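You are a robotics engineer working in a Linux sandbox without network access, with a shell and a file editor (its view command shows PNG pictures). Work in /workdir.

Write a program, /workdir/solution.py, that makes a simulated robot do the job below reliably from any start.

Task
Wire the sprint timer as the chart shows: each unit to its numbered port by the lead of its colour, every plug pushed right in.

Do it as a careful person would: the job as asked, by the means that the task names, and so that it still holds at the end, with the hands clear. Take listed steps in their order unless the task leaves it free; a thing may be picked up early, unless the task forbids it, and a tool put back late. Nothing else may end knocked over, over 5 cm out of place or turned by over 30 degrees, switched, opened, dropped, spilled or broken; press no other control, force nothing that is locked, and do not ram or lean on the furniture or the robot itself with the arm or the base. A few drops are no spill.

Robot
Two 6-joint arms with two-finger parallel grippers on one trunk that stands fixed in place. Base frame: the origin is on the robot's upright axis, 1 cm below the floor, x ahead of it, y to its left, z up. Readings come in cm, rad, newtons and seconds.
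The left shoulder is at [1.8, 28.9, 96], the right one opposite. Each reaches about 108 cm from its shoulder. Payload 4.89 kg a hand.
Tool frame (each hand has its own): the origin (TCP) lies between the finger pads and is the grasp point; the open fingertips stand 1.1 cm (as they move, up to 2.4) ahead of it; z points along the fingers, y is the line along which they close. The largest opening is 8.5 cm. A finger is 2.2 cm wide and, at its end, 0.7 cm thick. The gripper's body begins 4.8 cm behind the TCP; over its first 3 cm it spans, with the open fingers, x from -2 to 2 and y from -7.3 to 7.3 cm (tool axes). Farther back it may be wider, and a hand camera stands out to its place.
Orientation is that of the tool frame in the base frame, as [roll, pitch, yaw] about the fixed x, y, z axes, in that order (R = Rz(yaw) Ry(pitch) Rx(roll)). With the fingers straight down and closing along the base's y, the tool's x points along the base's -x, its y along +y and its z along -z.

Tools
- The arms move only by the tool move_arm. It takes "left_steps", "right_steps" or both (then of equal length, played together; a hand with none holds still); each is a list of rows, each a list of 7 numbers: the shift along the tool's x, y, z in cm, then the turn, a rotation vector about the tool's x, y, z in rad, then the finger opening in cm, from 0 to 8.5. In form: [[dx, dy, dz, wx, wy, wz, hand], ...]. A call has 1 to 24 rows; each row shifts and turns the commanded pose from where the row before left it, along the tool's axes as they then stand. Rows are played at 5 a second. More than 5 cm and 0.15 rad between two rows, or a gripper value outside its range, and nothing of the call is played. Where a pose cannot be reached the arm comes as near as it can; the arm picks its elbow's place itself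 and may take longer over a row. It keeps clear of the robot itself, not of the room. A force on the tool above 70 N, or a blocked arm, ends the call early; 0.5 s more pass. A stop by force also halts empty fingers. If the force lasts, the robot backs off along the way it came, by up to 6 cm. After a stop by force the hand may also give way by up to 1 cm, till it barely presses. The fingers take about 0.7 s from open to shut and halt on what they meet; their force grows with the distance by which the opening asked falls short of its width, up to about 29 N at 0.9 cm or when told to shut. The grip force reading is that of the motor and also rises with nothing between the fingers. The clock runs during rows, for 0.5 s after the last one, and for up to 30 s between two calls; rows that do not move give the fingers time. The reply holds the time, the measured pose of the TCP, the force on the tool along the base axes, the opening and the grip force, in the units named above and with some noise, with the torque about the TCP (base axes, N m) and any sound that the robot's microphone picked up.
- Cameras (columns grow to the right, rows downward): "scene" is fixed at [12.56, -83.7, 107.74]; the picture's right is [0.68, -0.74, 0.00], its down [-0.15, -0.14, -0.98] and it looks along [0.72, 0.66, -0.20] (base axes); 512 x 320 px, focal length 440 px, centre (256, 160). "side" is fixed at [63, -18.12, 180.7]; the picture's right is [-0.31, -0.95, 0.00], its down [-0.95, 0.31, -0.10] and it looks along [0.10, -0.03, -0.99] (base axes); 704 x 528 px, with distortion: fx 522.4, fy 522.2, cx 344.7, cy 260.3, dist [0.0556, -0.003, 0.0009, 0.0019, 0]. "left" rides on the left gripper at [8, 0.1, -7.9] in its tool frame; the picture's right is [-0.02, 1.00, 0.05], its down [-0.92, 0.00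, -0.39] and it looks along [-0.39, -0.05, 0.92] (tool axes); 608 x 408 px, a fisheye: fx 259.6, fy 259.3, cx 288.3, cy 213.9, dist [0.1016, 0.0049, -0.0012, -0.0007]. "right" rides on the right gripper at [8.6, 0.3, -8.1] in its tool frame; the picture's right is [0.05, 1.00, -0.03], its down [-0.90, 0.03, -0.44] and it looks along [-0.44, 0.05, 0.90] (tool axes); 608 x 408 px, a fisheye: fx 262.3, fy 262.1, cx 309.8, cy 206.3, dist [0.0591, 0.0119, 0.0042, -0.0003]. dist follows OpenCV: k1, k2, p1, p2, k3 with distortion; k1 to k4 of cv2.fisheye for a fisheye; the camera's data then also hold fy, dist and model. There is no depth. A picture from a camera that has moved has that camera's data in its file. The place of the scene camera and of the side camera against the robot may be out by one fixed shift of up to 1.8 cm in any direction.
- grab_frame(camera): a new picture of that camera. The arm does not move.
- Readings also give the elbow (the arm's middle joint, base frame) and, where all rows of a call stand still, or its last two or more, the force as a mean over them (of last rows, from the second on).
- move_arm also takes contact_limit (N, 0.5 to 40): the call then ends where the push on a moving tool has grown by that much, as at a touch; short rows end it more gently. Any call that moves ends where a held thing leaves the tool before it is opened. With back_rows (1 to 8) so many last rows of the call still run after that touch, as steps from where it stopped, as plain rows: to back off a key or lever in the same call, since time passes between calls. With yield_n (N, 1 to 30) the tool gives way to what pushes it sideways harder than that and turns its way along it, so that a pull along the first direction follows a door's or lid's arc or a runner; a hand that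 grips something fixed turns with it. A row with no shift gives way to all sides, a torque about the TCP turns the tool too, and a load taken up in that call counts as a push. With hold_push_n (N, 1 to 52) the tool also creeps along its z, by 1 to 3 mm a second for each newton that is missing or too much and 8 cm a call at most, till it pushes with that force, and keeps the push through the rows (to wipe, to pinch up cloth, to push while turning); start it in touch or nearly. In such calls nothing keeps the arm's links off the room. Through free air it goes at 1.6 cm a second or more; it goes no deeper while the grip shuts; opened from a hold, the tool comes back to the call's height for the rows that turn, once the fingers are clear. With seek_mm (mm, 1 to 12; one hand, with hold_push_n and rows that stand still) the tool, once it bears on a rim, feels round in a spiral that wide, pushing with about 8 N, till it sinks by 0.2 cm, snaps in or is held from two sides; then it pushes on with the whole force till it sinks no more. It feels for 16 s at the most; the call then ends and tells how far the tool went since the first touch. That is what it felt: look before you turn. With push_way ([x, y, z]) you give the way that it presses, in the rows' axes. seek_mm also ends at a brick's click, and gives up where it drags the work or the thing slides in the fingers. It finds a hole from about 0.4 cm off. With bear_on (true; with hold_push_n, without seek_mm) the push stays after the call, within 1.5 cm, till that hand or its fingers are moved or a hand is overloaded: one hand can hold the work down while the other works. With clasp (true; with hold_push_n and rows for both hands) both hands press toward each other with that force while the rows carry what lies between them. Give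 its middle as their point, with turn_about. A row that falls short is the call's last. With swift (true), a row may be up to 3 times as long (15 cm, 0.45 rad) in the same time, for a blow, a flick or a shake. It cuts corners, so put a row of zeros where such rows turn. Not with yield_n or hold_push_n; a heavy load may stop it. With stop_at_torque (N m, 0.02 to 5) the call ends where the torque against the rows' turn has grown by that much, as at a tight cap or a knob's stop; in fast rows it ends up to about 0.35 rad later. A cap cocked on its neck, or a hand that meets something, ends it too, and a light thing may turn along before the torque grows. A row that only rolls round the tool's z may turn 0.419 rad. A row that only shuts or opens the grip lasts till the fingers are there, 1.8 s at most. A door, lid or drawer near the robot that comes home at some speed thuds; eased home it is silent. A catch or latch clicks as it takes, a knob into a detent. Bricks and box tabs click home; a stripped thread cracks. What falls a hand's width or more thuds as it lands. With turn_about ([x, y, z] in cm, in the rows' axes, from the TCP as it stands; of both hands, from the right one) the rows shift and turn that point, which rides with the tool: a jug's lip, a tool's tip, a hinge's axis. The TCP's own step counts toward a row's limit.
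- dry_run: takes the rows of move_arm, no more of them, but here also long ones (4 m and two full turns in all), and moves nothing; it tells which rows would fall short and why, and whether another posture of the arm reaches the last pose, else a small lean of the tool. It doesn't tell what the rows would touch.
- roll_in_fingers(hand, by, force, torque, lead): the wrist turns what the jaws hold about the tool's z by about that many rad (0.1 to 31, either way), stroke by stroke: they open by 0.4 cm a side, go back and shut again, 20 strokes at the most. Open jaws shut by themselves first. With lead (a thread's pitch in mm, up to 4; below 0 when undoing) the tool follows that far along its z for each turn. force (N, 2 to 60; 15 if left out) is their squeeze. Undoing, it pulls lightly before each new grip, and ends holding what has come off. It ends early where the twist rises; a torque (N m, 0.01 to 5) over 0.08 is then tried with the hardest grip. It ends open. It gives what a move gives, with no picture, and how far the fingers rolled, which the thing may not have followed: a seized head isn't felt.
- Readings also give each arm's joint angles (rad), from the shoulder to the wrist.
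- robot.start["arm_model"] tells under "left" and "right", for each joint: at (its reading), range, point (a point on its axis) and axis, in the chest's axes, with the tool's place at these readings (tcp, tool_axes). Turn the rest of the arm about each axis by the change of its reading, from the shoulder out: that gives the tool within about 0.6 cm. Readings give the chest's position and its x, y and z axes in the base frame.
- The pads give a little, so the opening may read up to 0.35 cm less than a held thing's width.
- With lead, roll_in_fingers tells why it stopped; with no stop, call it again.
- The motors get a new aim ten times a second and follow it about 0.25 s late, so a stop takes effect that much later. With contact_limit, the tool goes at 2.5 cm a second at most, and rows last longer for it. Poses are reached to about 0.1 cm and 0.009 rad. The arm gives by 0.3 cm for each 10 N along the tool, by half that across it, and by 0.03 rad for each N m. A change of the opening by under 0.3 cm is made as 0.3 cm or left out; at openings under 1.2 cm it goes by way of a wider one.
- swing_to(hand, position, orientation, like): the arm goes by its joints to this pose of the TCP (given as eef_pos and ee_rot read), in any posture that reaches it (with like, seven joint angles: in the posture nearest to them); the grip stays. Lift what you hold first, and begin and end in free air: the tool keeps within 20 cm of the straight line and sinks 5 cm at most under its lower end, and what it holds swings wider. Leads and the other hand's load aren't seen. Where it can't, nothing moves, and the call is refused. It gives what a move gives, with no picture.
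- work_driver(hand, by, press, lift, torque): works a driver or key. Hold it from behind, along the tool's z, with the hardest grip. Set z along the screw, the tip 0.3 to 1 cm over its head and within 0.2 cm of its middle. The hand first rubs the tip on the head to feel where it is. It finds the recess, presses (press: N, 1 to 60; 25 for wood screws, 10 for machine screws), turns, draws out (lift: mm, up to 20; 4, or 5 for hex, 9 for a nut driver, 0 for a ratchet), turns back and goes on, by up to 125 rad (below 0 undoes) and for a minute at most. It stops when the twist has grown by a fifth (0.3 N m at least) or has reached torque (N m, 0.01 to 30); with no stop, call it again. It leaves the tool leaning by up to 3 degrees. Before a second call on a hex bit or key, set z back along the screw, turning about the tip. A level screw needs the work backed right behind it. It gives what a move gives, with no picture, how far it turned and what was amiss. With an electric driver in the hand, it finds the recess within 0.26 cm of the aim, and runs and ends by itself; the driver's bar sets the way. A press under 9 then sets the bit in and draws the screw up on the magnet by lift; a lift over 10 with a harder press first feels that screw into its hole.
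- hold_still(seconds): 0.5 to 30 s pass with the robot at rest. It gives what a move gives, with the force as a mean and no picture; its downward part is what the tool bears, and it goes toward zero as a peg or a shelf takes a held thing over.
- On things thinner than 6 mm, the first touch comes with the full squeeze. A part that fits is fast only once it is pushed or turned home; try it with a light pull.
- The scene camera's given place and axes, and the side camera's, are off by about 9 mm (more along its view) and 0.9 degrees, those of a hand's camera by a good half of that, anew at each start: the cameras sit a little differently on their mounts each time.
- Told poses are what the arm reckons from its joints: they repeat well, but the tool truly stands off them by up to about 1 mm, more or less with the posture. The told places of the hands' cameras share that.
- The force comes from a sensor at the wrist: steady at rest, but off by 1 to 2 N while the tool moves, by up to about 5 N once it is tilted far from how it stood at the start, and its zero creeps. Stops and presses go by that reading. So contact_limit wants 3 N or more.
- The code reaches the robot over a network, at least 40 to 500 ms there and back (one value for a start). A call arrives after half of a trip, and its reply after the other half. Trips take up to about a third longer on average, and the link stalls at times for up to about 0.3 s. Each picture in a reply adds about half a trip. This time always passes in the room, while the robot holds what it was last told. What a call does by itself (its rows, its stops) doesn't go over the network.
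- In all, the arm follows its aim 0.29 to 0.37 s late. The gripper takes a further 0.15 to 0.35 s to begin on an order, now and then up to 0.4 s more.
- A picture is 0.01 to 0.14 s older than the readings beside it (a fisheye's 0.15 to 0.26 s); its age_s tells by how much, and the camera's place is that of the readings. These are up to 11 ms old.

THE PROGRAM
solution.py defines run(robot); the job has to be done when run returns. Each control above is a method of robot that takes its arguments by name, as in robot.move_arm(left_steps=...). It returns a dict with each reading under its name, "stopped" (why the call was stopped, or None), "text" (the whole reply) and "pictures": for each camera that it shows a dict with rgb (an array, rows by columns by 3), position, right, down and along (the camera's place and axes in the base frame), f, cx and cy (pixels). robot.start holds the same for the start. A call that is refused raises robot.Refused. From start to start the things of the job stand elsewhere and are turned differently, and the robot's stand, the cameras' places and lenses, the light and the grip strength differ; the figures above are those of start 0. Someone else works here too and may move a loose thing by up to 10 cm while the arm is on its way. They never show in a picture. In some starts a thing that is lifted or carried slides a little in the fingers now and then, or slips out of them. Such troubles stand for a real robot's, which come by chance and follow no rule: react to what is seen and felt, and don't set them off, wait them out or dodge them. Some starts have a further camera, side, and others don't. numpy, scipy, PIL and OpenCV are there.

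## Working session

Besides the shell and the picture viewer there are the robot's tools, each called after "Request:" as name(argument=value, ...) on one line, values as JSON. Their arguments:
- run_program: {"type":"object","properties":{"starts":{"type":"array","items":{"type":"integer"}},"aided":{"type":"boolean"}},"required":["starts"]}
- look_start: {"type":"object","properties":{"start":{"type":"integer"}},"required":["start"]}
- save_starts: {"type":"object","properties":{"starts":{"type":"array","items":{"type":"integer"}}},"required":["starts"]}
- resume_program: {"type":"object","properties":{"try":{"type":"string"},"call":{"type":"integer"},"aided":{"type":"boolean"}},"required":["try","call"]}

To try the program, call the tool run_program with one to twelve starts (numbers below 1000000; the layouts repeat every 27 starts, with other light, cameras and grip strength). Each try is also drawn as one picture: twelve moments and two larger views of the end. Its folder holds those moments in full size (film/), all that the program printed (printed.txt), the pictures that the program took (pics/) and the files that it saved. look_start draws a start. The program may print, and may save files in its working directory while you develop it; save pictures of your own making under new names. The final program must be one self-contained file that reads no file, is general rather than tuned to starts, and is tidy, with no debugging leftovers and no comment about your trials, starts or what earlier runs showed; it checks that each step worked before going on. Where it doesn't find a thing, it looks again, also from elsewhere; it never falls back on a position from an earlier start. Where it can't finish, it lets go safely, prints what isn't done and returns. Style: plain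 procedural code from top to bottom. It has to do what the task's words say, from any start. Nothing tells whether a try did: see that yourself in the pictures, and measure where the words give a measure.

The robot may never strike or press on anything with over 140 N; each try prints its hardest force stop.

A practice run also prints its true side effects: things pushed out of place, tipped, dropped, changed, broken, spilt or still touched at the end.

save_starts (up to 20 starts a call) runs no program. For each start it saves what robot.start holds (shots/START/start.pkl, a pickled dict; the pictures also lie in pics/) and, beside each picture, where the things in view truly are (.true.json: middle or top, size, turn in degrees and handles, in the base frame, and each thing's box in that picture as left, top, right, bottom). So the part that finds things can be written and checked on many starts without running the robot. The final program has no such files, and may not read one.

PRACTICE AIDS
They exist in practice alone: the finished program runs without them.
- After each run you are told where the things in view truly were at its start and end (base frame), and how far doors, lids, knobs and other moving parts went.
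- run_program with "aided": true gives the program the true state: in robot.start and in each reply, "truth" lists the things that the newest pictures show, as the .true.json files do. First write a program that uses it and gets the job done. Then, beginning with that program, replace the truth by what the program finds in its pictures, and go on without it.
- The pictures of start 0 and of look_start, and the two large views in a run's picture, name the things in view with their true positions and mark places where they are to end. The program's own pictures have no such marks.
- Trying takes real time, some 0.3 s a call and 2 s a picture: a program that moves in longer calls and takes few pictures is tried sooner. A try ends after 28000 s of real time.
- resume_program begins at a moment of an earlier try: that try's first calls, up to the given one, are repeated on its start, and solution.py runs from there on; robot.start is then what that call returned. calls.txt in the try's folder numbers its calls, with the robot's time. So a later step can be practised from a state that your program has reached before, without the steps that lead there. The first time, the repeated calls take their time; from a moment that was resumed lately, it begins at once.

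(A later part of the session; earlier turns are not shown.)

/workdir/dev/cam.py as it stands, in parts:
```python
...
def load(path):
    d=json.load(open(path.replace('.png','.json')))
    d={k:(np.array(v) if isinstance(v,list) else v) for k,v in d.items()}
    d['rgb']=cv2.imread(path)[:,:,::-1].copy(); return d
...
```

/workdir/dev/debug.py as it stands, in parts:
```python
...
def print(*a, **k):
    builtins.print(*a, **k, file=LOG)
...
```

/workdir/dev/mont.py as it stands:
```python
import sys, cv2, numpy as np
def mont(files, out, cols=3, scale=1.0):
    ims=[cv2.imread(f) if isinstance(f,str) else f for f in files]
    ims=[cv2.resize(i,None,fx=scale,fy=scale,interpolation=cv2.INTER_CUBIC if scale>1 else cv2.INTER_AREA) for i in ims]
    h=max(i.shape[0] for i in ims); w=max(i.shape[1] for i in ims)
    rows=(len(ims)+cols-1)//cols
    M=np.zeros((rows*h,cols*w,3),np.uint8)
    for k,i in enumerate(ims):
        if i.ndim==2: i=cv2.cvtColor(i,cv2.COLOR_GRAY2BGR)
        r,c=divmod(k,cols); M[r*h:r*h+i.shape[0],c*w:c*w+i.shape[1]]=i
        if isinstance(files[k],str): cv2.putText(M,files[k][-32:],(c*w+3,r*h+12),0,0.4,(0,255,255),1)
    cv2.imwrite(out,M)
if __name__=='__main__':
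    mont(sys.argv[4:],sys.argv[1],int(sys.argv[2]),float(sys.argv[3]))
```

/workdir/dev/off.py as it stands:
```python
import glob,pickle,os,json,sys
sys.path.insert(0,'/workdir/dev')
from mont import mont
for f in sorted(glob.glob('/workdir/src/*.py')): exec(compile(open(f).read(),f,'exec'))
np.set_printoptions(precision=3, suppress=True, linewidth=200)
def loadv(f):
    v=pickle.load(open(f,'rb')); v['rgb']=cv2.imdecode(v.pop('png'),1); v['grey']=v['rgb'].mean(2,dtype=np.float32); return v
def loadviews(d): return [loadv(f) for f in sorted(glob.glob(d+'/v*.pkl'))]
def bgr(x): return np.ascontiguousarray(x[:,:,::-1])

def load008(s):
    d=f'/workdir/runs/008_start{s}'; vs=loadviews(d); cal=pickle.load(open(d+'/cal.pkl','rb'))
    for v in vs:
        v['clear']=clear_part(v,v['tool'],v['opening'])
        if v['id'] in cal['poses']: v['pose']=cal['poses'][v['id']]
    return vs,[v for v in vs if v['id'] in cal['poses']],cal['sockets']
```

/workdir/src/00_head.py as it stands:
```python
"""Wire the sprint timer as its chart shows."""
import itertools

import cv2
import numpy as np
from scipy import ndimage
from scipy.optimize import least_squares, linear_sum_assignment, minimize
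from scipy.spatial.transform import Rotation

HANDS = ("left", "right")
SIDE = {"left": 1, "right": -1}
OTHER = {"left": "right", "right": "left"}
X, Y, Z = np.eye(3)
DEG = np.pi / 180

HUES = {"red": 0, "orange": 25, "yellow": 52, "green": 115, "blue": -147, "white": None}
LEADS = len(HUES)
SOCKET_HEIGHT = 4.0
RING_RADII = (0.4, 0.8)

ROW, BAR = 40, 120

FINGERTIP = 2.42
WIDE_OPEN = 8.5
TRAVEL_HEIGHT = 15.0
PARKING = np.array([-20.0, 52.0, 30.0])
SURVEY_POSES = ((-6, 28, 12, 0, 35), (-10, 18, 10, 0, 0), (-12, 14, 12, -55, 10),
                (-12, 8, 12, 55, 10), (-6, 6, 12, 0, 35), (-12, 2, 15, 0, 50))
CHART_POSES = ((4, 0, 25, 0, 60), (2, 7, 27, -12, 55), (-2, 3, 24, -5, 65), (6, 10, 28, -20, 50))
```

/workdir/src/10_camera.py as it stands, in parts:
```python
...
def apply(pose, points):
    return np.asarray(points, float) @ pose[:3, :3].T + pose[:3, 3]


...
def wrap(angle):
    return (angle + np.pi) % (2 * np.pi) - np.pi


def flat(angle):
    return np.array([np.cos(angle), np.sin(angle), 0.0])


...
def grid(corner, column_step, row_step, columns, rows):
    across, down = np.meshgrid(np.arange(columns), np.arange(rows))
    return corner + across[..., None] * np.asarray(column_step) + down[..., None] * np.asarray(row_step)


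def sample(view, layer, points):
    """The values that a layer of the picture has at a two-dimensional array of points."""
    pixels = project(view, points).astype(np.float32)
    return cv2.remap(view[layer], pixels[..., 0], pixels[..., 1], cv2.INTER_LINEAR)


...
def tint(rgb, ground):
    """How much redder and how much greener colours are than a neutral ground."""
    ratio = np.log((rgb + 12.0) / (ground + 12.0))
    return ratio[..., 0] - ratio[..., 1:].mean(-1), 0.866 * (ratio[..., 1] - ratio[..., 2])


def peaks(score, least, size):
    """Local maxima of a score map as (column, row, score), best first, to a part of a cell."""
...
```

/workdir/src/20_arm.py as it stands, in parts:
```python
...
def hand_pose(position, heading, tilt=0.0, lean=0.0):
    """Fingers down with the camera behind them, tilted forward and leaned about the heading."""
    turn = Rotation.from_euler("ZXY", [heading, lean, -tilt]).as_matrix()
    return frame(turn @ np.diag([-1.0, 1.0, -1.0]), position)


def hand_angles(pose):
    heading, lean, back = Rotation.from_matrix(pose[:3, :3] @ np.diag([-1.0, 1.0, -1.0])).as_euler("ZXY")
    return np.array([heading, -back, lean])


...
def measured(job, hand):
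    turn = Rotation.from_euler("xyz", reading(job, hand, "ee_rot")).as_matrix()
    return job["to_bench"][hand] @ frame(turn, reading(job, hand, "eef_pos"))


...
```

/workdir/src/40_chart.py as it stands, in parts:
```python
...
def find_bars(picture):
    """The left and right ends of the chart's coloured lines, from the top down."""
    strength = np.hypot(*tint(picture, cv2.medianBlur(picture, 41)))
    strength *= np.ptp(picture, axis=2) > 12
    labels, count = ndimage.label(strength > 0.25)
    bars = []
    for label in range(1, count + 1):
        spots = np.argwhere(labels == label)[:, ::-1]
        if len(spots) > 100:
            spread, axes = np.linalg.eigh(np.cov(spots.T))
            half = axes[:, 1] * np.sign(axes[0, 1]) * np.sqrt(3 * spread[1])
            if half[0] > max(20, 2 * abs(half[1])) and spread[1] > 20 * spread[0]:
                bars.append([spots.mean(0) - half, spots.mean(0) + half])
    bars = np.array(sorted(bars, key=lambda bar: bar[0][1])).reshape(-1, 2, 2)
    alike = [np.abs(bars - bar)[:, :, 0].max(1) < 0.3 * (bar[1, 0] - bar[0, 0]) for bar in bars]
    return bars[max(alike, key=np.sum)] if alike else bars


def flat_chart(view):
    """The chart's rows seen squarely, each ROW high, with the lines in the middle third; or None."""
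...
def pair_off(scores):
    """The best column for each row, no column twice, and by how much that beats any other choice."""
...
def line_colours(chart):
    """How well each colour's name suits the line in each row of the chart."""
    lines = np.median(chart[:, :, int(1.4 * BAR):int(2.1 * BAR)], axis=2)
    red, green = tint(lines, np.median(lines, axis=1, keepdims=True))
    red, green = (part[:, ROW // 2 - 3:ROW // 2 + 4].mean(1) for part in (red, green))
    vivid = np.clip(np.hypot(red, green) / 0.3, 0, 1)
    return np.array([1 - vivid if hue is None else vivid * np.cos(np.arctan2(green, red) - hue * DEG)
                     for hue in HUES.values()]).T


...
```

View /tmp/a.png

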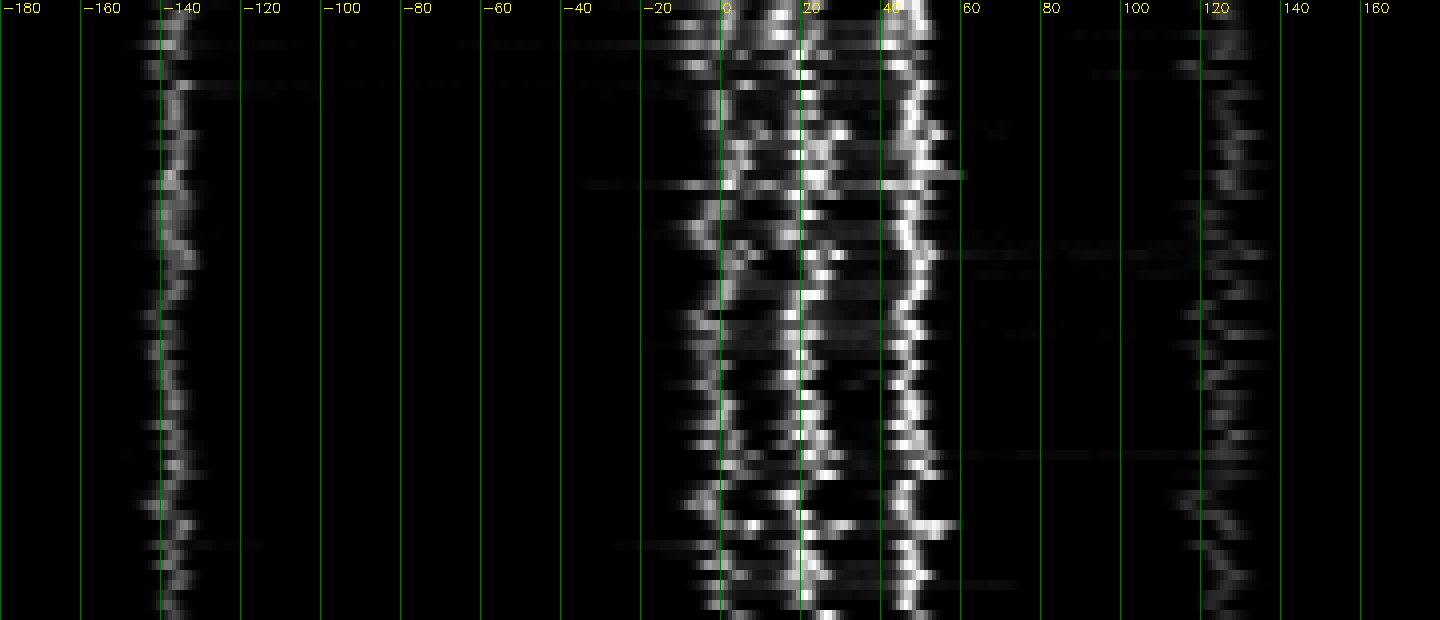

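```bash
cd /workdir && cat dev/e5.py | head -70; ls runs/007_start2 runs/006_start2 | head -40; (cat runs/007_start2/log.txt 2>/dev/null || cat runs/007_start2/printed.txt) | cut -c1-230 | head -70; python - <<'E'
import pickle
s=pickle.load(open('/workdir/shots/0/start.pkl','rb')); print(s['arm_model']['left']['range'])
E
```

```text
def plugs(job, colour):
    tr = truth(job, "left")
    return [t for t in tr if t['name'] == colour + ' plug']
def show(job, colour):
    print([(t['centre'], t['yaw'], t['tilt']) for t in plugs(job, colour)])
def run(robot):
    job = begin(robot)
    job["mount"] = {k: np.array(v) for k, v in CAL[0].items()}; P = np.array(CAL[1]); h = CAL[2]
    job["table"] = T = 73.8
    travel(job, "right", hand_pose([55, -45, 105], 0))
    for (x, y, yaw), col, k, tilt, off in [((64.9, 3.1, -173), 'red', 8, 0, (0,0.15,0)), ((60.9, 2.5, -172), 'red', 7, 10, (0,0,0.2)),
            ((69.7, -5.5, -4), 'white', 3, 10, (0,0.3,0)), ((55,-14,0),'green',4,10,(0,0,-0.35)), ((51,-14,0),'green',5,10,(0,0,0.6))]:
        print('=====', col, off)
        a = (yaw + 90) * DEG
        c = np.array([x, y, T + 0.75]) - flat(a) * 1.2
        job["opening"]["left"] = 3.2
        G = hand_pose([0, 0, 0], a, tilt * DEG)
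        depth = 2.42 - (0.55 - 1.1 * np.sin(tilt * DEG)) / np.cos(tilt * DEG)
        G[:3, 3] = c - G[:3, 2] * depth
        travel(job, "left", shifted(G, 3 * Z))
        move(job, "left", G, step=0.7)
        grip(job, "left", 0)
        I = hand_pose([0, 0, 0], h, tilt * DEG)
        I[:3, 3] = P[k] - flat(h) * (4.7 + 0.5) - I[:3, 2] * depth + off
        move(job, "left", *way_over(job, "left", I, T + 11)); look(job, "left"); show(job, col)
        move(job, "left", shifted(I, flat(h) * 1.3), step=0.1, contact_limit=5); show(job, col)
        if job['reply']['stopped']:
            look(job, "left")
            job['reply'] = robot.move_arm(left_steps=[[0]*7]*3, hold_push_n=25, seek_mm=7, push_way=[float(v) for v in I[:3,:3].T @ flat(h)])
            print(brief(job, 'left')); job['aim']['left'] = measured(job, 'left'); show(job, col)
        else:
            move(job, "left", shifted(I, flat(h) * 3.6), step=0.2, contact_limit=35)
            for i in range(1, 7):
                move(job, "left", shifted(I, flat(h) * (3.6 + 0.25 * i)))
                if np.linalg.norm(reading(job, "left", "ft_force")) > 50: break
        look(job, "left"); show(job, col)
        grip(job, "left", 3.2)
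        move(job, "left", shifted(job["aim"]["left"], 6 * Z - flat(h)*2), step=1.5); look(job, "left"); show(job, col)
    travel(job, "left", hand_pose([62, 0, 100], 0)); look(job, 'left')
runs/006_start2:
calls.txt
film
film.png
log.txt
pics
printed.txt
solution.py
v001.pkl
v002.pkl
v003.pkl
v004.pkl
v005.pkl
v006.pkl
v007.pkl
v008.pkl
v009.pkl
v010.pkl
v011.pkl
v012.pkl
v013.pkl
v014.pkl
v015.pkl
v016.pkl
v017.pkl
v018.pkl
v019.pkl
v020.pkl
v021.pkl
v022.pkl

runs/007_start2:
calls.txt
film
film.png
log.txt
pics
printed.txt
solution.py
v001.pkl
   mv r ok  [55.0, -45.0, 105.0] t=2.4 p=[55.03, -44.98, 104.98] a=[-0.0, 0.1, -0.0] F=[0.9, 0.5, -0.4] M=[-0.07, 0.14, -0.01] w=8.53 g=0.1  
===== red (0, 0.15, 0)
   mv l ok  [64.75, 4.29, 79.42] t=7.1 p=[64.71, 4.27, 79.47] a=[-82.9, -0.1, -0.2] F=[0.3, 0.3, -0.1] M=[-0.03, 0.05, 0.01] w=3.25 g=0.0  
   mv l ok {'step': 0.7} [64.75, 4.29, 76.42] t=9.0 p=[64.75, 4.29, 76.45] a=[-82.9, -0.1, -0.2] F=[-0.1, 0.2, 0.0] M=[-0.02, -0.01, 0.01] w=3.25 g=0.1  
   mv l ok  [64.75, 4.29, 76.42] t=10.7 p=[64.75, 4.29, 76.45] a=[-82.9, -0.1, -0.2] F=[0.0, 0.0, -0.1] M=[-0.01, 0.03, 0.01] w=1.4 g=26.7  
   mv l ok  [73.37, 7.38, 79.71] t=14.6 p=[73.33, 7.43, 79.77] a=[-0.9, -0.1, -0.1] F=[0.1, -0.1, -0.1] M=[0.01, 0.03, 0.0] w=1.4 g=26.6  
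[([60.9, 2.5, 74.5], -172.0, 90), ([74.6, 7.4, 77.8], -91.0, 90)]
   mv l ok {'step': 0.1, 'contact_limit': 5} [74.67, 7.37, 79.71] t=19.9 p=[74.59, 7.29, 79.75] a=[-1.2, -0.2, -0.3] F=[-1.6, -4.7, 0.2] M=[-0.04, 0.0, -0.18] w=1.4 g=27.0  
[([60.9, 2.5, 74.5], -172.0, 90), ([75.8, 7.3, 77.8], -91.0, 90)]
   mv l ok {'step': 0.2, 'contact_limit': 35} [76.97, 7.35, 79.71] t=23.6 p=[76.28, 7.23, 79.69] a=[-1.0, -1.2, -0.2] F=[-19.7, -2.5, 2.4] M=[-0.02, 0.36, -0.03] w=1.4 g=26.6  
   mv l ok  [77.22, 7.34, 79.71] t=24.7 p=[76.54, 7.22, 79.69] a=[-1.0, -1.2, -0.2] F=[-20.8, -3.0, 3.7] M=[0.0, 0.35, -0.04] w=1.4 g=26.7  
   mv l ok  [77.47, 7.34, 79.71] t=25.8 p=[76.77, 7.22, 79.69] a=[-1.0, -1.3, -0.2] F=[-21.6, -3.0, 3.8] M=[-0.05, 0.35, -0.02] w=1.36 g=27.2  
   mv l ok  [77.72, 7.34, 79.71] t=26.8 p=[76.95, 7.21, 79.69] a=[-1.0, -1.3, -0.2] F=[-23.0, -2.5, 4.0] M=[-0.05, 0.35, 0.01] w=1.36 g=27.3  ['heard: snap']
   mv l ok  [77.97, 7.33, 79.71] t=27.9 p=[76.97, 7.21, 79.69] a=[-1.0, -1.5, -0.1] F=[-28.4, -1.6, 5.7] M=[-0.01, 0.38, -0.01] w=1.36 g=26.4  
   mv l ok  [78.22, 7.33, 79.71] t=29.0 p=[77.06, 7.19, 79.65] a=[-0.7, -1.1, -0.1] F=[-36.6, 1.0, 6.9] M=[0.17, 0.4, 0.02] w=1.36 g=26.9  
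   mv l NO  [78.47, 7.33, 79.71] t=30.1 p=[77.11, 7.18, 79.63] a=[-0.6, -0.2, -0.2] F=[-46.0, 2.0, 5.0] M=[-0.63, -1.26, 0.17] w=1.36 g=26.8  
[([60.9, 2.5, 74.5], -172.0, 90), ([78.1, 7.2, 77.8], -91.0, 91)]
   mv l ok  [77.11, 7.18, 79.63] t=34.7 p=[77.16, 7.18, 79.62] a=[-0.6, 0.8, -0.4] F=[-0.5, 0.4, 0.1] M=[-0.07, -0.06, 0.02] w=3.25 g=0.0  
   mv l NO {'step': 1.5} [75.11, 7.2, 85.63] t=36.6 p=[76.43, 7.43, 85.69] a=[-0.6, -0.1, -0.3] F=[-0.1, -0.1, -0.5] M=[0.01, 0.0, -0.01] w=3.25 g=0.1  
[([60.9, 2.5, 74.5], -172.0, 90), ([78.1, 7.2, 77.8], -91.0, 91)]
===== red (0, 0, 0.2)
   mv l ok  [60.68, 4.04, 79.57] t=42.2 p=[60.68, 4.0, 79.53] a=[-82.2, 9.9, 0.1] F=[-1.2, 0.4, -0.3] M=[-0.07, -0.17, 0.04] w=3.25 g=0.0  
   mv l ok {'step': 0.7} [60.68, 4.04, 76.57] t=44.1 p=[60.65, 4.04, 76.61] a=[-82.2, 9.9, 0.2] F=[-0.7, -0.3, 0.1] M=[0.04, -0.1, 0.02] w=3.25 g=0.1  
   mv l ok  [60.68, 4.04, 76.57] t=45.6 p=[60.65, 4.04, 76.59] a=[-82.2, 9.9, 0.2] F=[-0.5, -0.3, 0.2] M=[0.05, -0.07, 0.02] w=1.4 g=26.9  
   mv l ok  [72.97, 2.85, 80.06] t=49.5 p=[72.94, 2.84, 80.06] a=[-0.6, 10.0, 0.2] F=[0.2, -0.2, 0.5] M=[0.02, 0.05, 0.0] w=1.4 g=27.2  
[([74.6, 2.8, 78.0], -91.0, 90), ([78.1, 7.2, 77.8], -91.0, 90)]
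   mv l NO {'step': 0.1, 'contact_limit': 5} [74.27, 2.83, 80.06] t=54.0 p=[73.68, 2.84, 80.04] a=[-0.6, 10.0, 0.1] F=[-0.4, 0.2, -1.3] M=[-0.02, 0.03, -0.01] w=1.4 g=26.9 stopped in row 10 (left hand): the force on the tool chang
[([75.3, 2.8, 78.0], -91.0, 89), ([78.1, 7.2, 77.8], -91.0, 90)]
t=62.5 p=[76.66, 2.76, 79.9] a=[-0.5, 5.4, 0.8] F=[-2.0, 0.5, -0.8] M=[-0.03, 0.0, -0.02] w=1.4 g=26.5 stopped in row 3 (left hand): it sank and bears again, or is held from two sides; the commanded pose is now the measured one ['
[([78.1, 2.8, 77.8], -90.0, 90), ([78.1, 7.2, 77.8], -91.0, 90)]
[([78.1, 2.8, 77.8], -90.0, 90), ([78.1, 7.2, 77.8], -91.0, 90)]
   mv l ok  [76.66, 2.76, 79.9] t=66.2 p=[76.66, 2.76, 79.9] a=[-0.5, 5.5, 0.8] F=[-0.3, 0.2, -0.3] M=[-0.03, -0.04, 0.0] w=3.16 g=0.1  
   mv l ok {'step': 1.5} [74.66, 2.78, 85.9] t=68.1 p=[74.67, 2.76, 85.9] a=[-0.5, 5.5, 0.8] F=[0.1, 0.3, -0.4] M=[-0.04, 0.02, -0.01] w=3.16 g=0.0  
[([78.1, 2.8, 77.8], -90.0, 90), ([78.1, 7.2, 77.8], -91.0, 90)]
===== white (0, 0.3, 0)
   mv l ok  [69.59, -7.05, 79.57] t=73.8 p=[69.62, -7.03, 79.58] a=[86.0, 10.0, 0.1] F=[0.9, 0.3, -0.1] M=[-0.04, 0.12, 0.04] w=3.16 g=0.0  
   mv l ok {'step': 0.7} [69.59, -7.05, 76.57] t=75.7 p=[69.61, -7.03, 76.61] a=[86.0, 10.0, 0.1] F=[1.2, 0.2, -0.2] M=[-0.01, 0.17, 0.05] w=3.16 g=0.0  
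   mv l ok  [69.59, -7.05, 76.57] t=77.4 p=[69.61, -7.03, 76.61] a=[86.0, 10.0, 0.1] F=[1.0, -0.2, 0.1] M=[0.04, 0.11, 0.03] w=1.4 g=26.4  
   mv l ok  [72.78, -14.43, 79.86] t=81.5 p=[72.85, -14.42, 79.91] a=[-0.6, 9.8, -0.2] F=[0.4, 0.0, -0.2] M=[-0.01, 0.07, 0.01] w=1.4 g=26.6  
[([74.4, -14.4, 77.9], -90.0, 90), ([73.7, -5.8, 74.5], -4.0, 90)]
   mv l NO {'step': 0.1, 'contact_limit': 5} [74.08, -14.44, 79.86] t=85.8 p=[73.34, -14.39, 79.84] a=[-0.6, 9.8, -0.2] F=[-0.5, 0.4, -0.4] M=[-0.08, 0.05, -0.01] w=1.4 g=26.7 stopped in row 8 (left hand): the force on the tool ch
[([74.9, -14.4, 77.8], -90.0, 90), ([73.7, -5.8, 74.5], -4.0, 90)]
t=95.6 p=[75.76, -14.75, 79.97] a=[-1.2, 0.9, -0.6] F=[-1.7, 0.0, -0.3] M=[-0.05, 0.01, 0.0] w=1.4 g=26.8 stopped in row 3 (left hand): it sank and bears again, or is held from two sides; the commanded pose is now the measured one
[([76.9, -14.8, 77.8], -91.0, 90), ([73.7, -5.8, 74.5], -4.0, 90)]
[([76.9, -14.8, 77.8], -91.0, 90), ([73.7, -5.8, 74.5], -4.0, 90)]
   mv l ok  [75.76, -14.75, 79.97] t=99.3 p=[75.76, -14.75, 79.97] a=[-1.1, 0.9, -0.5] F=[-0.1, 0.1, -0.3] M=[-0.02, -0.01, 0.01] w=3.2 g=0.0  
   mv l ok {'step': 1.5} [73.76, -14.73, 85.97] t=101.2 p=[73.79, -14.73, 85.98] a=[-1.1, 1.0, -0.5] F=[0.4, 0.2, -0.5] M=[-0.02, 0.07, -0.01] w=3.2 g=0.1  
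[([76.9, -14.8, 77.8], -91.0, 90), ([73.7, -5.8, 74.5], -4.0, 90)]
===== green (0, 0, -0.35)
   mv l ok  [55.0, -15.56, 79.57] t=106.9 p=[55.01, -15.61, 79.64] a=[90.0, 10.1, -0.1] F=[1.6, 0.1, 0.0] M=[-0.01, 0.21, 0.06] w=3.16 g=0.0  
   mv l ok {'step': 0.7} [55.0, -15.56, 76.57] t=108.8 p=[55.04, -15.54, 76.58] a=[90.0, 10.1, -0.1] F=[1.3, 0.1, 0.2] M=[-0.02, 0.19, 0.05] w=3.16 g=0.1  
   mv l ok  [55.0, -15.56, 76.57] t=110.5 p=[55.03, -15.54, 76.56] a=[90.0, 10.1, -0.1] F=[1.2, 0.4, 0.3] M=[-0.06, 0.16, 0.05] w=1.4 g=26.5  
   mv l ok  [72.82, -10.34, 79.51] t=114.6 p=[72.9, -10.35, 79.54] a=[-0.5, 10.1, 0.1] F=[0.7, 0.1, 0.0] M=[-0.03, 0.11, 0.0] w=1.4 g=26.8  
[([50.8, -13.6, 74.5], -10.0, 90), ([74.4, -10.3, 77.5], -90.0, 90)]
   mv l NO {'step': 0.1, 'contact_limit': 5} [74.12, -10.35, 79.51] t=119.0 p=[73.42, -10.33, 79.56] a=[-0.4, 10.0, 0.1] F=[-0.1, 0.1, -0.4] M=[-0.05, 0.07, 0.0] w=1.4 g=26.9 stopped in row 9 (left hand): the force on the tool cha
[([50.8, -13.6, 74.5], -10.0, 90), ([74.9, -10.3, 77.5], -90.0, 90)]
t=128.5 p=[76.81, -10.48, 79.95] a=[-0.6, 1.1, 1.4] F=[-2.2, -0.5, -0.2] M=[-0.02, -0.02, -0.01] w=1.4 g=26.7 stopped in row 3 (left hand): it sank and bears again, or is held from two sides; the commanded pose is now the measured
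[([50.8, -13.6, 74.5], -10.0, 90), ([77.9, -10.4, 77.9], -91.0, 89)]
[([50.8, -13.6, 74.5], -10.0, 90), ([77.9, -10.4, 77.9], -91.0, 89)]
   mv l ok  [76.81, -10.48, 79.95] t=132.2 p=[76.81, -10.48, 79.95] a=[-0.6, 1.1, 1.4] F=[0.0, -0.2, -0.5] M=[0.01, -0.01, 0.0] w=3.16 g=0.1  
   mv l ok {'step': 1.5} [74.81, -10.46, 85.95] t=134.1 p=[74.88, -10.44, 85.89] a=[-0.6, 1.1, 1.4] F=[0.6, 0.0, -1.0] M=[-0.01, 0.08, 0.0] w=3.16 g=0.1  
[([50.8, -13.6, 74.5], -10.0, 90), ([77.9, -10.4, 77.9], -91.0, 89)]
===== green (0, 0, 0.6)
   mv l ok  [51.0, -15.56, 79.57] t=139.8 p=[51.06, -15.56, 79.6] a=[90.0, 9.9, 0.1] F=[1.4, 0.1, 0.3] M=[-0.02, 0.19, 0.05] w=3.16 g=0.0  
   mv l ok {'step': 0.7} [51.0, -15.56, 76.57] t=141.7 p=[51.04, -15.55, 76.59] a=[90.0, 9.9, 0.1] F=[1.8, 0.4, 0.0] M=[-0.04, 0.26, 0.05] w=3.16 g=0.0  
   mv l ok  [51.0, -15.56, 76.57] t=143.4 p=[51.04, -15.55, 76.59] a=[90.0, 9.9, 0.1] F=[1.3, 0.3, -0.2] M=[-0.03, 0.2, 0.05] w=1.4 g=26.7  
   mv l ok  [72.87, -5.94, 80.46] t=147.3 p=[72.84, -5.95, 80.43] a=[-0.8, 10.0, -0.2] F=[-3.9, 0.3, 1.3] M=[-0.02, 0.05, 0.02] w=1.4 g=26.9  
[([75.0, -5.9, 78.4], -90.0, 93), ([77.9, -10.4, 77.8], -90.0, 90)]
   mv l NO {'step': 0.1, 'contact_limit': 5} [74.17, -5.95, 80.46] t=150.6 p=[72.84, -5.92, 80.35] a=[-0.8, 10.0, -0.2] F=[-0.6, 0.1, -0.2] M=[-0.02, 0.11, 0.0] w=1.4 g=27.2 stopped in row 4 (left hand): the force on the tool chan
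[([75.0, -5.9, 78.4], -90.0, 93), ([77.9, -10.4, 77.8], -90.0, 90)]
[[-2.96706, 2.96706], [-1.65806, 1.95477], [0.0, 0.0], [0.03491, 2.86234], [-1.15192, 4.76475], [-2.96706, 2.96706], [-3.05433, 3.05433]]
```

```bash
cd /workdir && python - <<'E'
p='/workdir/src/10_camera.py'; s=open(p).read()
s=s.replace('''    ratio = np.log((rgb + 12.0) / (ground + 12.0))
    return ratio''','''    ratio = rgb / (ground + np.float32(1))
    return ratio''')
open(p,'w').write(s)
p='/workdir/src/00_head.py'; s=open(p).read()
s=s.replace('"red": 0, "orange": 25, "yellow": 52, "green": 115, "blue": -147','"red": 0, "orange": 21, "yellow": 47, "green": 125, "blue": -137')
s=s.replace("ROW, BAR = 40, 120\n",'''ROW, BAR = 40, 120

# A plug, along its axis from the middle of its barrel, in cm.
BARREL_END, BARREL_RADIUS = 1.5, 0.73
PIN_END, PIN_RADIUS = 4.5, 0.32
SLEEVE_END, CORD_RADIUS = -2.5, 0.25
CELL = 0.1
''')
open(p,'w').write(s)
p='/workdir/src/40_chart.py'; s=open(p).read()
s=s.replace('''    strength = np.hypot(*tint(picture, cv2.medianBlur(picture, 41)))
    strength *= np.ptp(picture, axis=2) > 12
    labels, count = ndimage.label(strength > 0.25)''','''    paper = cv2.medianBlur(cv2.dilate(picture, np.ones((15, 15), np.uint8)), 61)
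    labels, count = ndimage.label((np.hypot(*tint(picture, paper)) > 0.11) & (paper.min(2) > 30))''')
s=s.replace("np.hypot(red, green) / 0.3, 0, 1","np.hypot(red, green) / 0.15, 0, 1")
open(p,'w').write(s)
E
cat > src/50_plugs.py <<'E'


# ---------------------------------------------------------------- finding the plugs

def table_colour(view):
    points = grid(np.array([-3.0, 55.0, 0.0]), -Y, -X, 110, 26)
    seen = sample(view, "clear", points) > 0.9
    return np.median(sample(view, "rgb", points)[seen] if seen.sum() > 20 else view["rgb"].reshape(-1, 3), axis=0)


def from_above(view, corner, columns, rows):
    """A map of the table at the height of a lying plug's axis: hue, its strength, and lightness."""
    points = grid(corner, -CELL * Y, -CELL * X, columns, rows)
    seen = (sample(view, "clear", points) > 0.9) & (points[..., 0] < -0.4)
    picture, neutral = sample(view, "rgb", points), table_colour(view)
    picture = picture[tuple(ndimage.distance_transform_edt(~seen, return_indices=True)[1])]
    ground = cv2.medianBlur(picture, 61)
    white = (ground / neutral).mean(2, keepdims=True) * neutral
    colour, ground_colour = np.array(tint(picture, white)), np.array(tint(ground, white))
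    strength = np.minimum(np.hypot(*colour), np.hypot(*(colour - ground_colour)))
    light = (picture / cv2.dilate(white, np.ones((9, 9), np.uint8))).min(2) * (np.hypot(*ground_colour) < 0.12)
    sight = points - view["pose"][:3, 3]
    return {"corner": corner, "points": points, "hue": np.arctan2(colour[1], colour[0]),
            "strength": strength * seen, "light": light * seen, "table": seen & (np.hypot(*ground_colour) < 0.12),
            "detail": seen * -sight[..., 2] / np.linalg.norm(sight, axis=2) ** 3}


def hue_shift(top):
    """By how much a camera's hues stand off those that the colours' names call for."""
    vivid = top["hue"][top["strength"] > 0.3]
    shifts = np.arange(-14, 14.1, 0.5) * DEG
    fits = [sum(np.sqrt(np.exp(-(wrap(vivid - hue * DEG - shift) / (6 * DEG)) ** 2).sum())
                for hue in HUES.values() if hue is not None) for shift in shifts]
    return shifts[np.argmax(fits)]


def colour_layers(top, shift):
    """For each colour a map of how surely its lead covers each place."""
    named = [name for name in HUES if HUES[name] is not None]
    apart = np.abs([wrap(top["hue"] - shift - HUES[name] * DEG) for name in named])
    layers = {"white": np.clip((top["light"] - 1.05) / 0.12, 0, 1) * (top["strength"] < 0.15)}
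    for index, name in enumerate(named):
        own = top["strength"] * ((apart.argmin(0) == index) & (apart[index] < 30 * DEG))
        layers[name] = np.clip(own / STRENGTHS[name] - 0.3, 0, 1)
    return {name: layer.astype(np.float32) for name, layer in layers.items()}


@functools.cache
def plug_pattern(degrees):
    """Weights that sum to one on a plug of this heading: a barrel, nothing round it, a cord behind."""
    points = grid(3.5 * (X + Y), -CELL * Y, -CELL * X, 71, 71)
    along, aside = points @ flat(degrees * DEG), np.abs(points @ flat((degrees + 90) * DEG))

    def strip(back, front, half):
        return np.clip(np.minimum(np.minimum(along - back, front - along), half - aside) / 0.15 + 0.5, 0, 1)

    barrel, cord = strip(-BARREL_END, BARREL_END, BARREL_RADIUS), strip(-3.3, -BARREL_END, CORD_RADIUS)
    around = strip(-2.3, 2.2, 1.3) * (1 - barrel) * (1 - strip(-3.3, 0, 0.5))
    pin = strip(BARREL_END + 0.2, 3.3, 0.4)
    return np.float32(sum(weight * part / part.sum()
                          for weight, part in ((0.85, barrel), (0.15, cord), (-0.8, around), (-0.1, pin))))


def find_plugs(layer, corner):
    """The plugs in a colour's map, best first, each with its barrel's middle and its heading."""
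    padded, plugs = np.pad(layer, 50), []
    thick = cv2.GaussianBlur(layer, (0, 0), 5)
    for column, row, _ in peaks(thick, 0.45, 15)[:8]:
        column, row = int(column), int(row)
        patch = padded[row:row + 101, column:column + 101]
        scores = {degrees: cv2.matchTemplate(patch, plug_pattern(degrees), cv2.TM_CCORR)
                  for degrees in range(-180, 180, 3)}
        degrees = max(scores, key=lambda key: scores[key].max())
        for across, down, score in peaks(scores[degrees], 0.45, 9)[:1]:
            plugs.append({"place": corner - CELL * ((row + down - 15) * X + (column + across - 15) * Y),
                          "heading": degrees * DEG, "score": score})
    plugs.sort(key=lambda plug: -plug["score"])
    return [plug for index, plug in enumerate(plugs)
            if all(np.linalg.norm(plug["place"] - better["place"]) > 1.3 for better in plugs[:index])]
E
sed -i 's/^import itertools/import functools\nimport itertools/; s/^LEADS = len(HUES)/STRENGTHS = {"red": 0.35, "orange": 0.5, "yellow": 0.5, "green": 0.2, "blue": 0.3}\nLEADS = len(HUES)/' src/00_head.py
cd dev && cat > t2.py <<'E'
from off import *
import time
COL={'red':(0,0,255),'orange':(0,140,255),'yellow':(0,255,255),'green':(0,200,0),'blue':(255,80,0),'white':(255,255,255)}
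def draw(layers,corner,plugs):
    im=np.clip(sum(layers[n][...,None]*np.array(COL[n]) for n in layers),0,255).astype(np.uint8)
    px=lambda p:(int(round((corner[1]-p[1])/CELL)),int(round((corner[0]-p[0])/CELL)))
    for n,ps in plugs.items():
        for p in ps:
            cv2.line(im,px(p['place']),px(p['place']+4.5*flat(p['heading'])),(255,0,255),1); cv2.putText(im,f"{p['score']:.2f}",px(p['place']+[1,0,0]),0,0.4,COL[n])
    return im
if __name__=='__main__':
  ims=[]
  for s in (0,4,9,16,20,22,23):
    vs,views,sockets=load008(s)
    for k in (-10,-7):
        chart=flat_chart(vs[k]); print(pair_off(line_colours(chart)))
    for k in (-9,-8):
        t=time.time(); v=vs[k]; corner=np.array([0,(20 if k==-9 else 60),0.73])
        top=from_above(v,corner,800,380); sh=hue_shift(top); L=colour_layers(top,sh)
        P={n:find_plugs(L[n],corner) for n in L}
        err=[]
        for tr in v['truth']:
            if 'plug' in tr['name']:
                a=hand_angles(v['to_bench']@hand_pose([0,0,0],(tr['yaw']+90)*DEG))[0]; p=apply(v['to_bench'],tr['centre'])-flat(a)
                c=P[tr['name'].split()[0]]
                if c:
                    b=min(c,key=lambda q:np.linalg.norm(q['place']-p)); err.append(f"{np.linalg.norm((b['place']-p)[:2]):.1f}/{wrap(b['heading']-a)/DEG:.0f}")
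        print(s,k,round(sh/DEG,1),[len(P[n]) for n in P],round(time.time()-t,1),' '.join(err))
        ims.append(draw(L,corner,P))
  mont(ims,'/tmp/a.png',3,0.8)
E
python t2.py
```

```text
(array([0, 3, 1, 2, 4, 5]), np.float64(0.14263822362453293))
(array([0, 3, 1, 2, 4, 5]), np.float64(0.13656939563731907))
0 -9 -0.5 [2, 2, 2, 2, 2, 2] 1.2 0.1/0 0.2/0 0.2/0 0.2/-1 0.2/0 0.2/0 0.1/-2 0.1/0 0.2/-1 0.1/1
0 -8 -1.5 [3, 2, 2, 2, 2, 2] 1.2 0.2/0 0.2/0 0.1/0 0.1/2 0.1/0 0.1/0 0.5/1 0.4/-3 0.1/-1 0.1/1
(array([0, 3, 1, 2, 4, 5]), np.float64(0.1475081848773847))
(array([0, 3, 1, 2, 4, 5]), np.float64(0.14385813209315934))
4 -9 0.0 [4, 2, 2, 2, 2, 2] 1.3 0.2/3 0.1/1 0.2/-1 0.2/-2 0.2/2 0.2/1 0.2/-0 0.1/-0 0.2/-0 0.1/2
4 -8 0.5 [1, 2, 2, 2, 2, 2] 1.2 0.1/3 0.1/1 0.1/2 0.1/1 0.0/2 0.1/1 2.3/-3 4.7/-3 0.2/3 0.2/2
(array([0, 3, 1, 2, 4, 5]), np.float64(0.12971826701749567))
(array([0, 3, 1, 2, 4, 5]), np.float64(0.14628010689649962))
9 -9 2.5 [2, 2, 2, 2, 2, 2] 1.2 2.0/180 2.1/-178 0.1/-4 0.3/1 0.3/-1 0.3/-0 0.3/-1 0.3/2 0.3/-0 0.2/-0
9 -8 1.5 [3, 2, 2, 2, 2, 2] 1.2 2.0/180 2.1/-178 0.1/-4 0.1/1 0.1/-1 0.1/-0 0.1/-1 0.1/2 0.2/-0 0.1/-0
(array([0, 3, 1, 2, 4, 5]), np.float64(0.13396933010194534))
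(array([0, 3, 1, 2, 4, 5]), np.float64(0.14426143717121676))
16 -9 -0.5 [6, 2, 2, 2, 2, 2] 1.6 0.1/0 0.1/1 0.3/0 0.1/-1 0.1/0 0.0/0 0.2/-4 0.3/-4 0.2/0 1.4/-3
16 -8 -0.5 [6, 2, 2, 2, 2, 2] 1.5 0.1/0 0.1/1 0.3/0 0.1/-1 0.1/0 0.1/0 0.2/-4 0.3/-4 0.2/0 1.5/-3
(array([0, 3, 1, 2, 4, 5]), np.float64(0.16090233259382458))
(array([0, 3, 1, 2, 4, 5]), np.float64(0.1497062793960744))
20 -9 0.0 [4, 2, 2, 2, 2, 2] 1.3 0.2/-0 0.2/3 0.3/1 0.3/1 0.3/-0 0.3/-0 0.2/1 0.2/1 0.1/1 0.2/1
20 -8 -0.5 [3, 2, 2, 2, 2, 2] 1.2 0.3/-0 0.2/-0 0.1/1 0.2/1 0.2/-0 0.2/-0 0.3/1 0.3/1 0.2/1 0.1/1
(array([0, 3, 1, 2, 4, 5]), np.float64(0.12819772261065943))
(array([0, 3, 1, 2, 4, 5]), np.float64(0.1397556448104087))
22 -9 3.5 [3, 2, 2, 2, 2, 2] 1.2 0.1/1 0.1/-1 0.2/1 0.2/1 0.2/1 0.2/1 0.2/-1 0.1/-1 0.2/-1 0.1/-1
22 -8 2.0 [2, 2, 2, 2, 2, 2] 1.2 0.1/1 0.2/-1 0.1/1 0.1/1 0.0/1 0.0/1 0.2/-1 0.2/2 0.1/-1 0.1/2
(array([0, 3, 1, 2, 4, 5]), np.float64(0.14097299273353858))
(array([0, 3, 1, 2, 4, 5]), np.float64(0.1490836359357388))
23 -9 4.0 [2, 2, 2, 2, 2, 2] 1.1 0.1/1 0.0/1 0.2/1 0.1/-1 0.1/-0 0.1/-0 0.0/-1 0.1/-1 0.1/-0 0.1/-0
23 -8 5.0 [2, 2, 2, 2, 2, 2] 1.2 0.2/1 0.2/1 0.0/1 0.1/2 0.2/-0 0.2/3 0.5/-1 0.3/-1 0.1/-0 0.1/-0
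```

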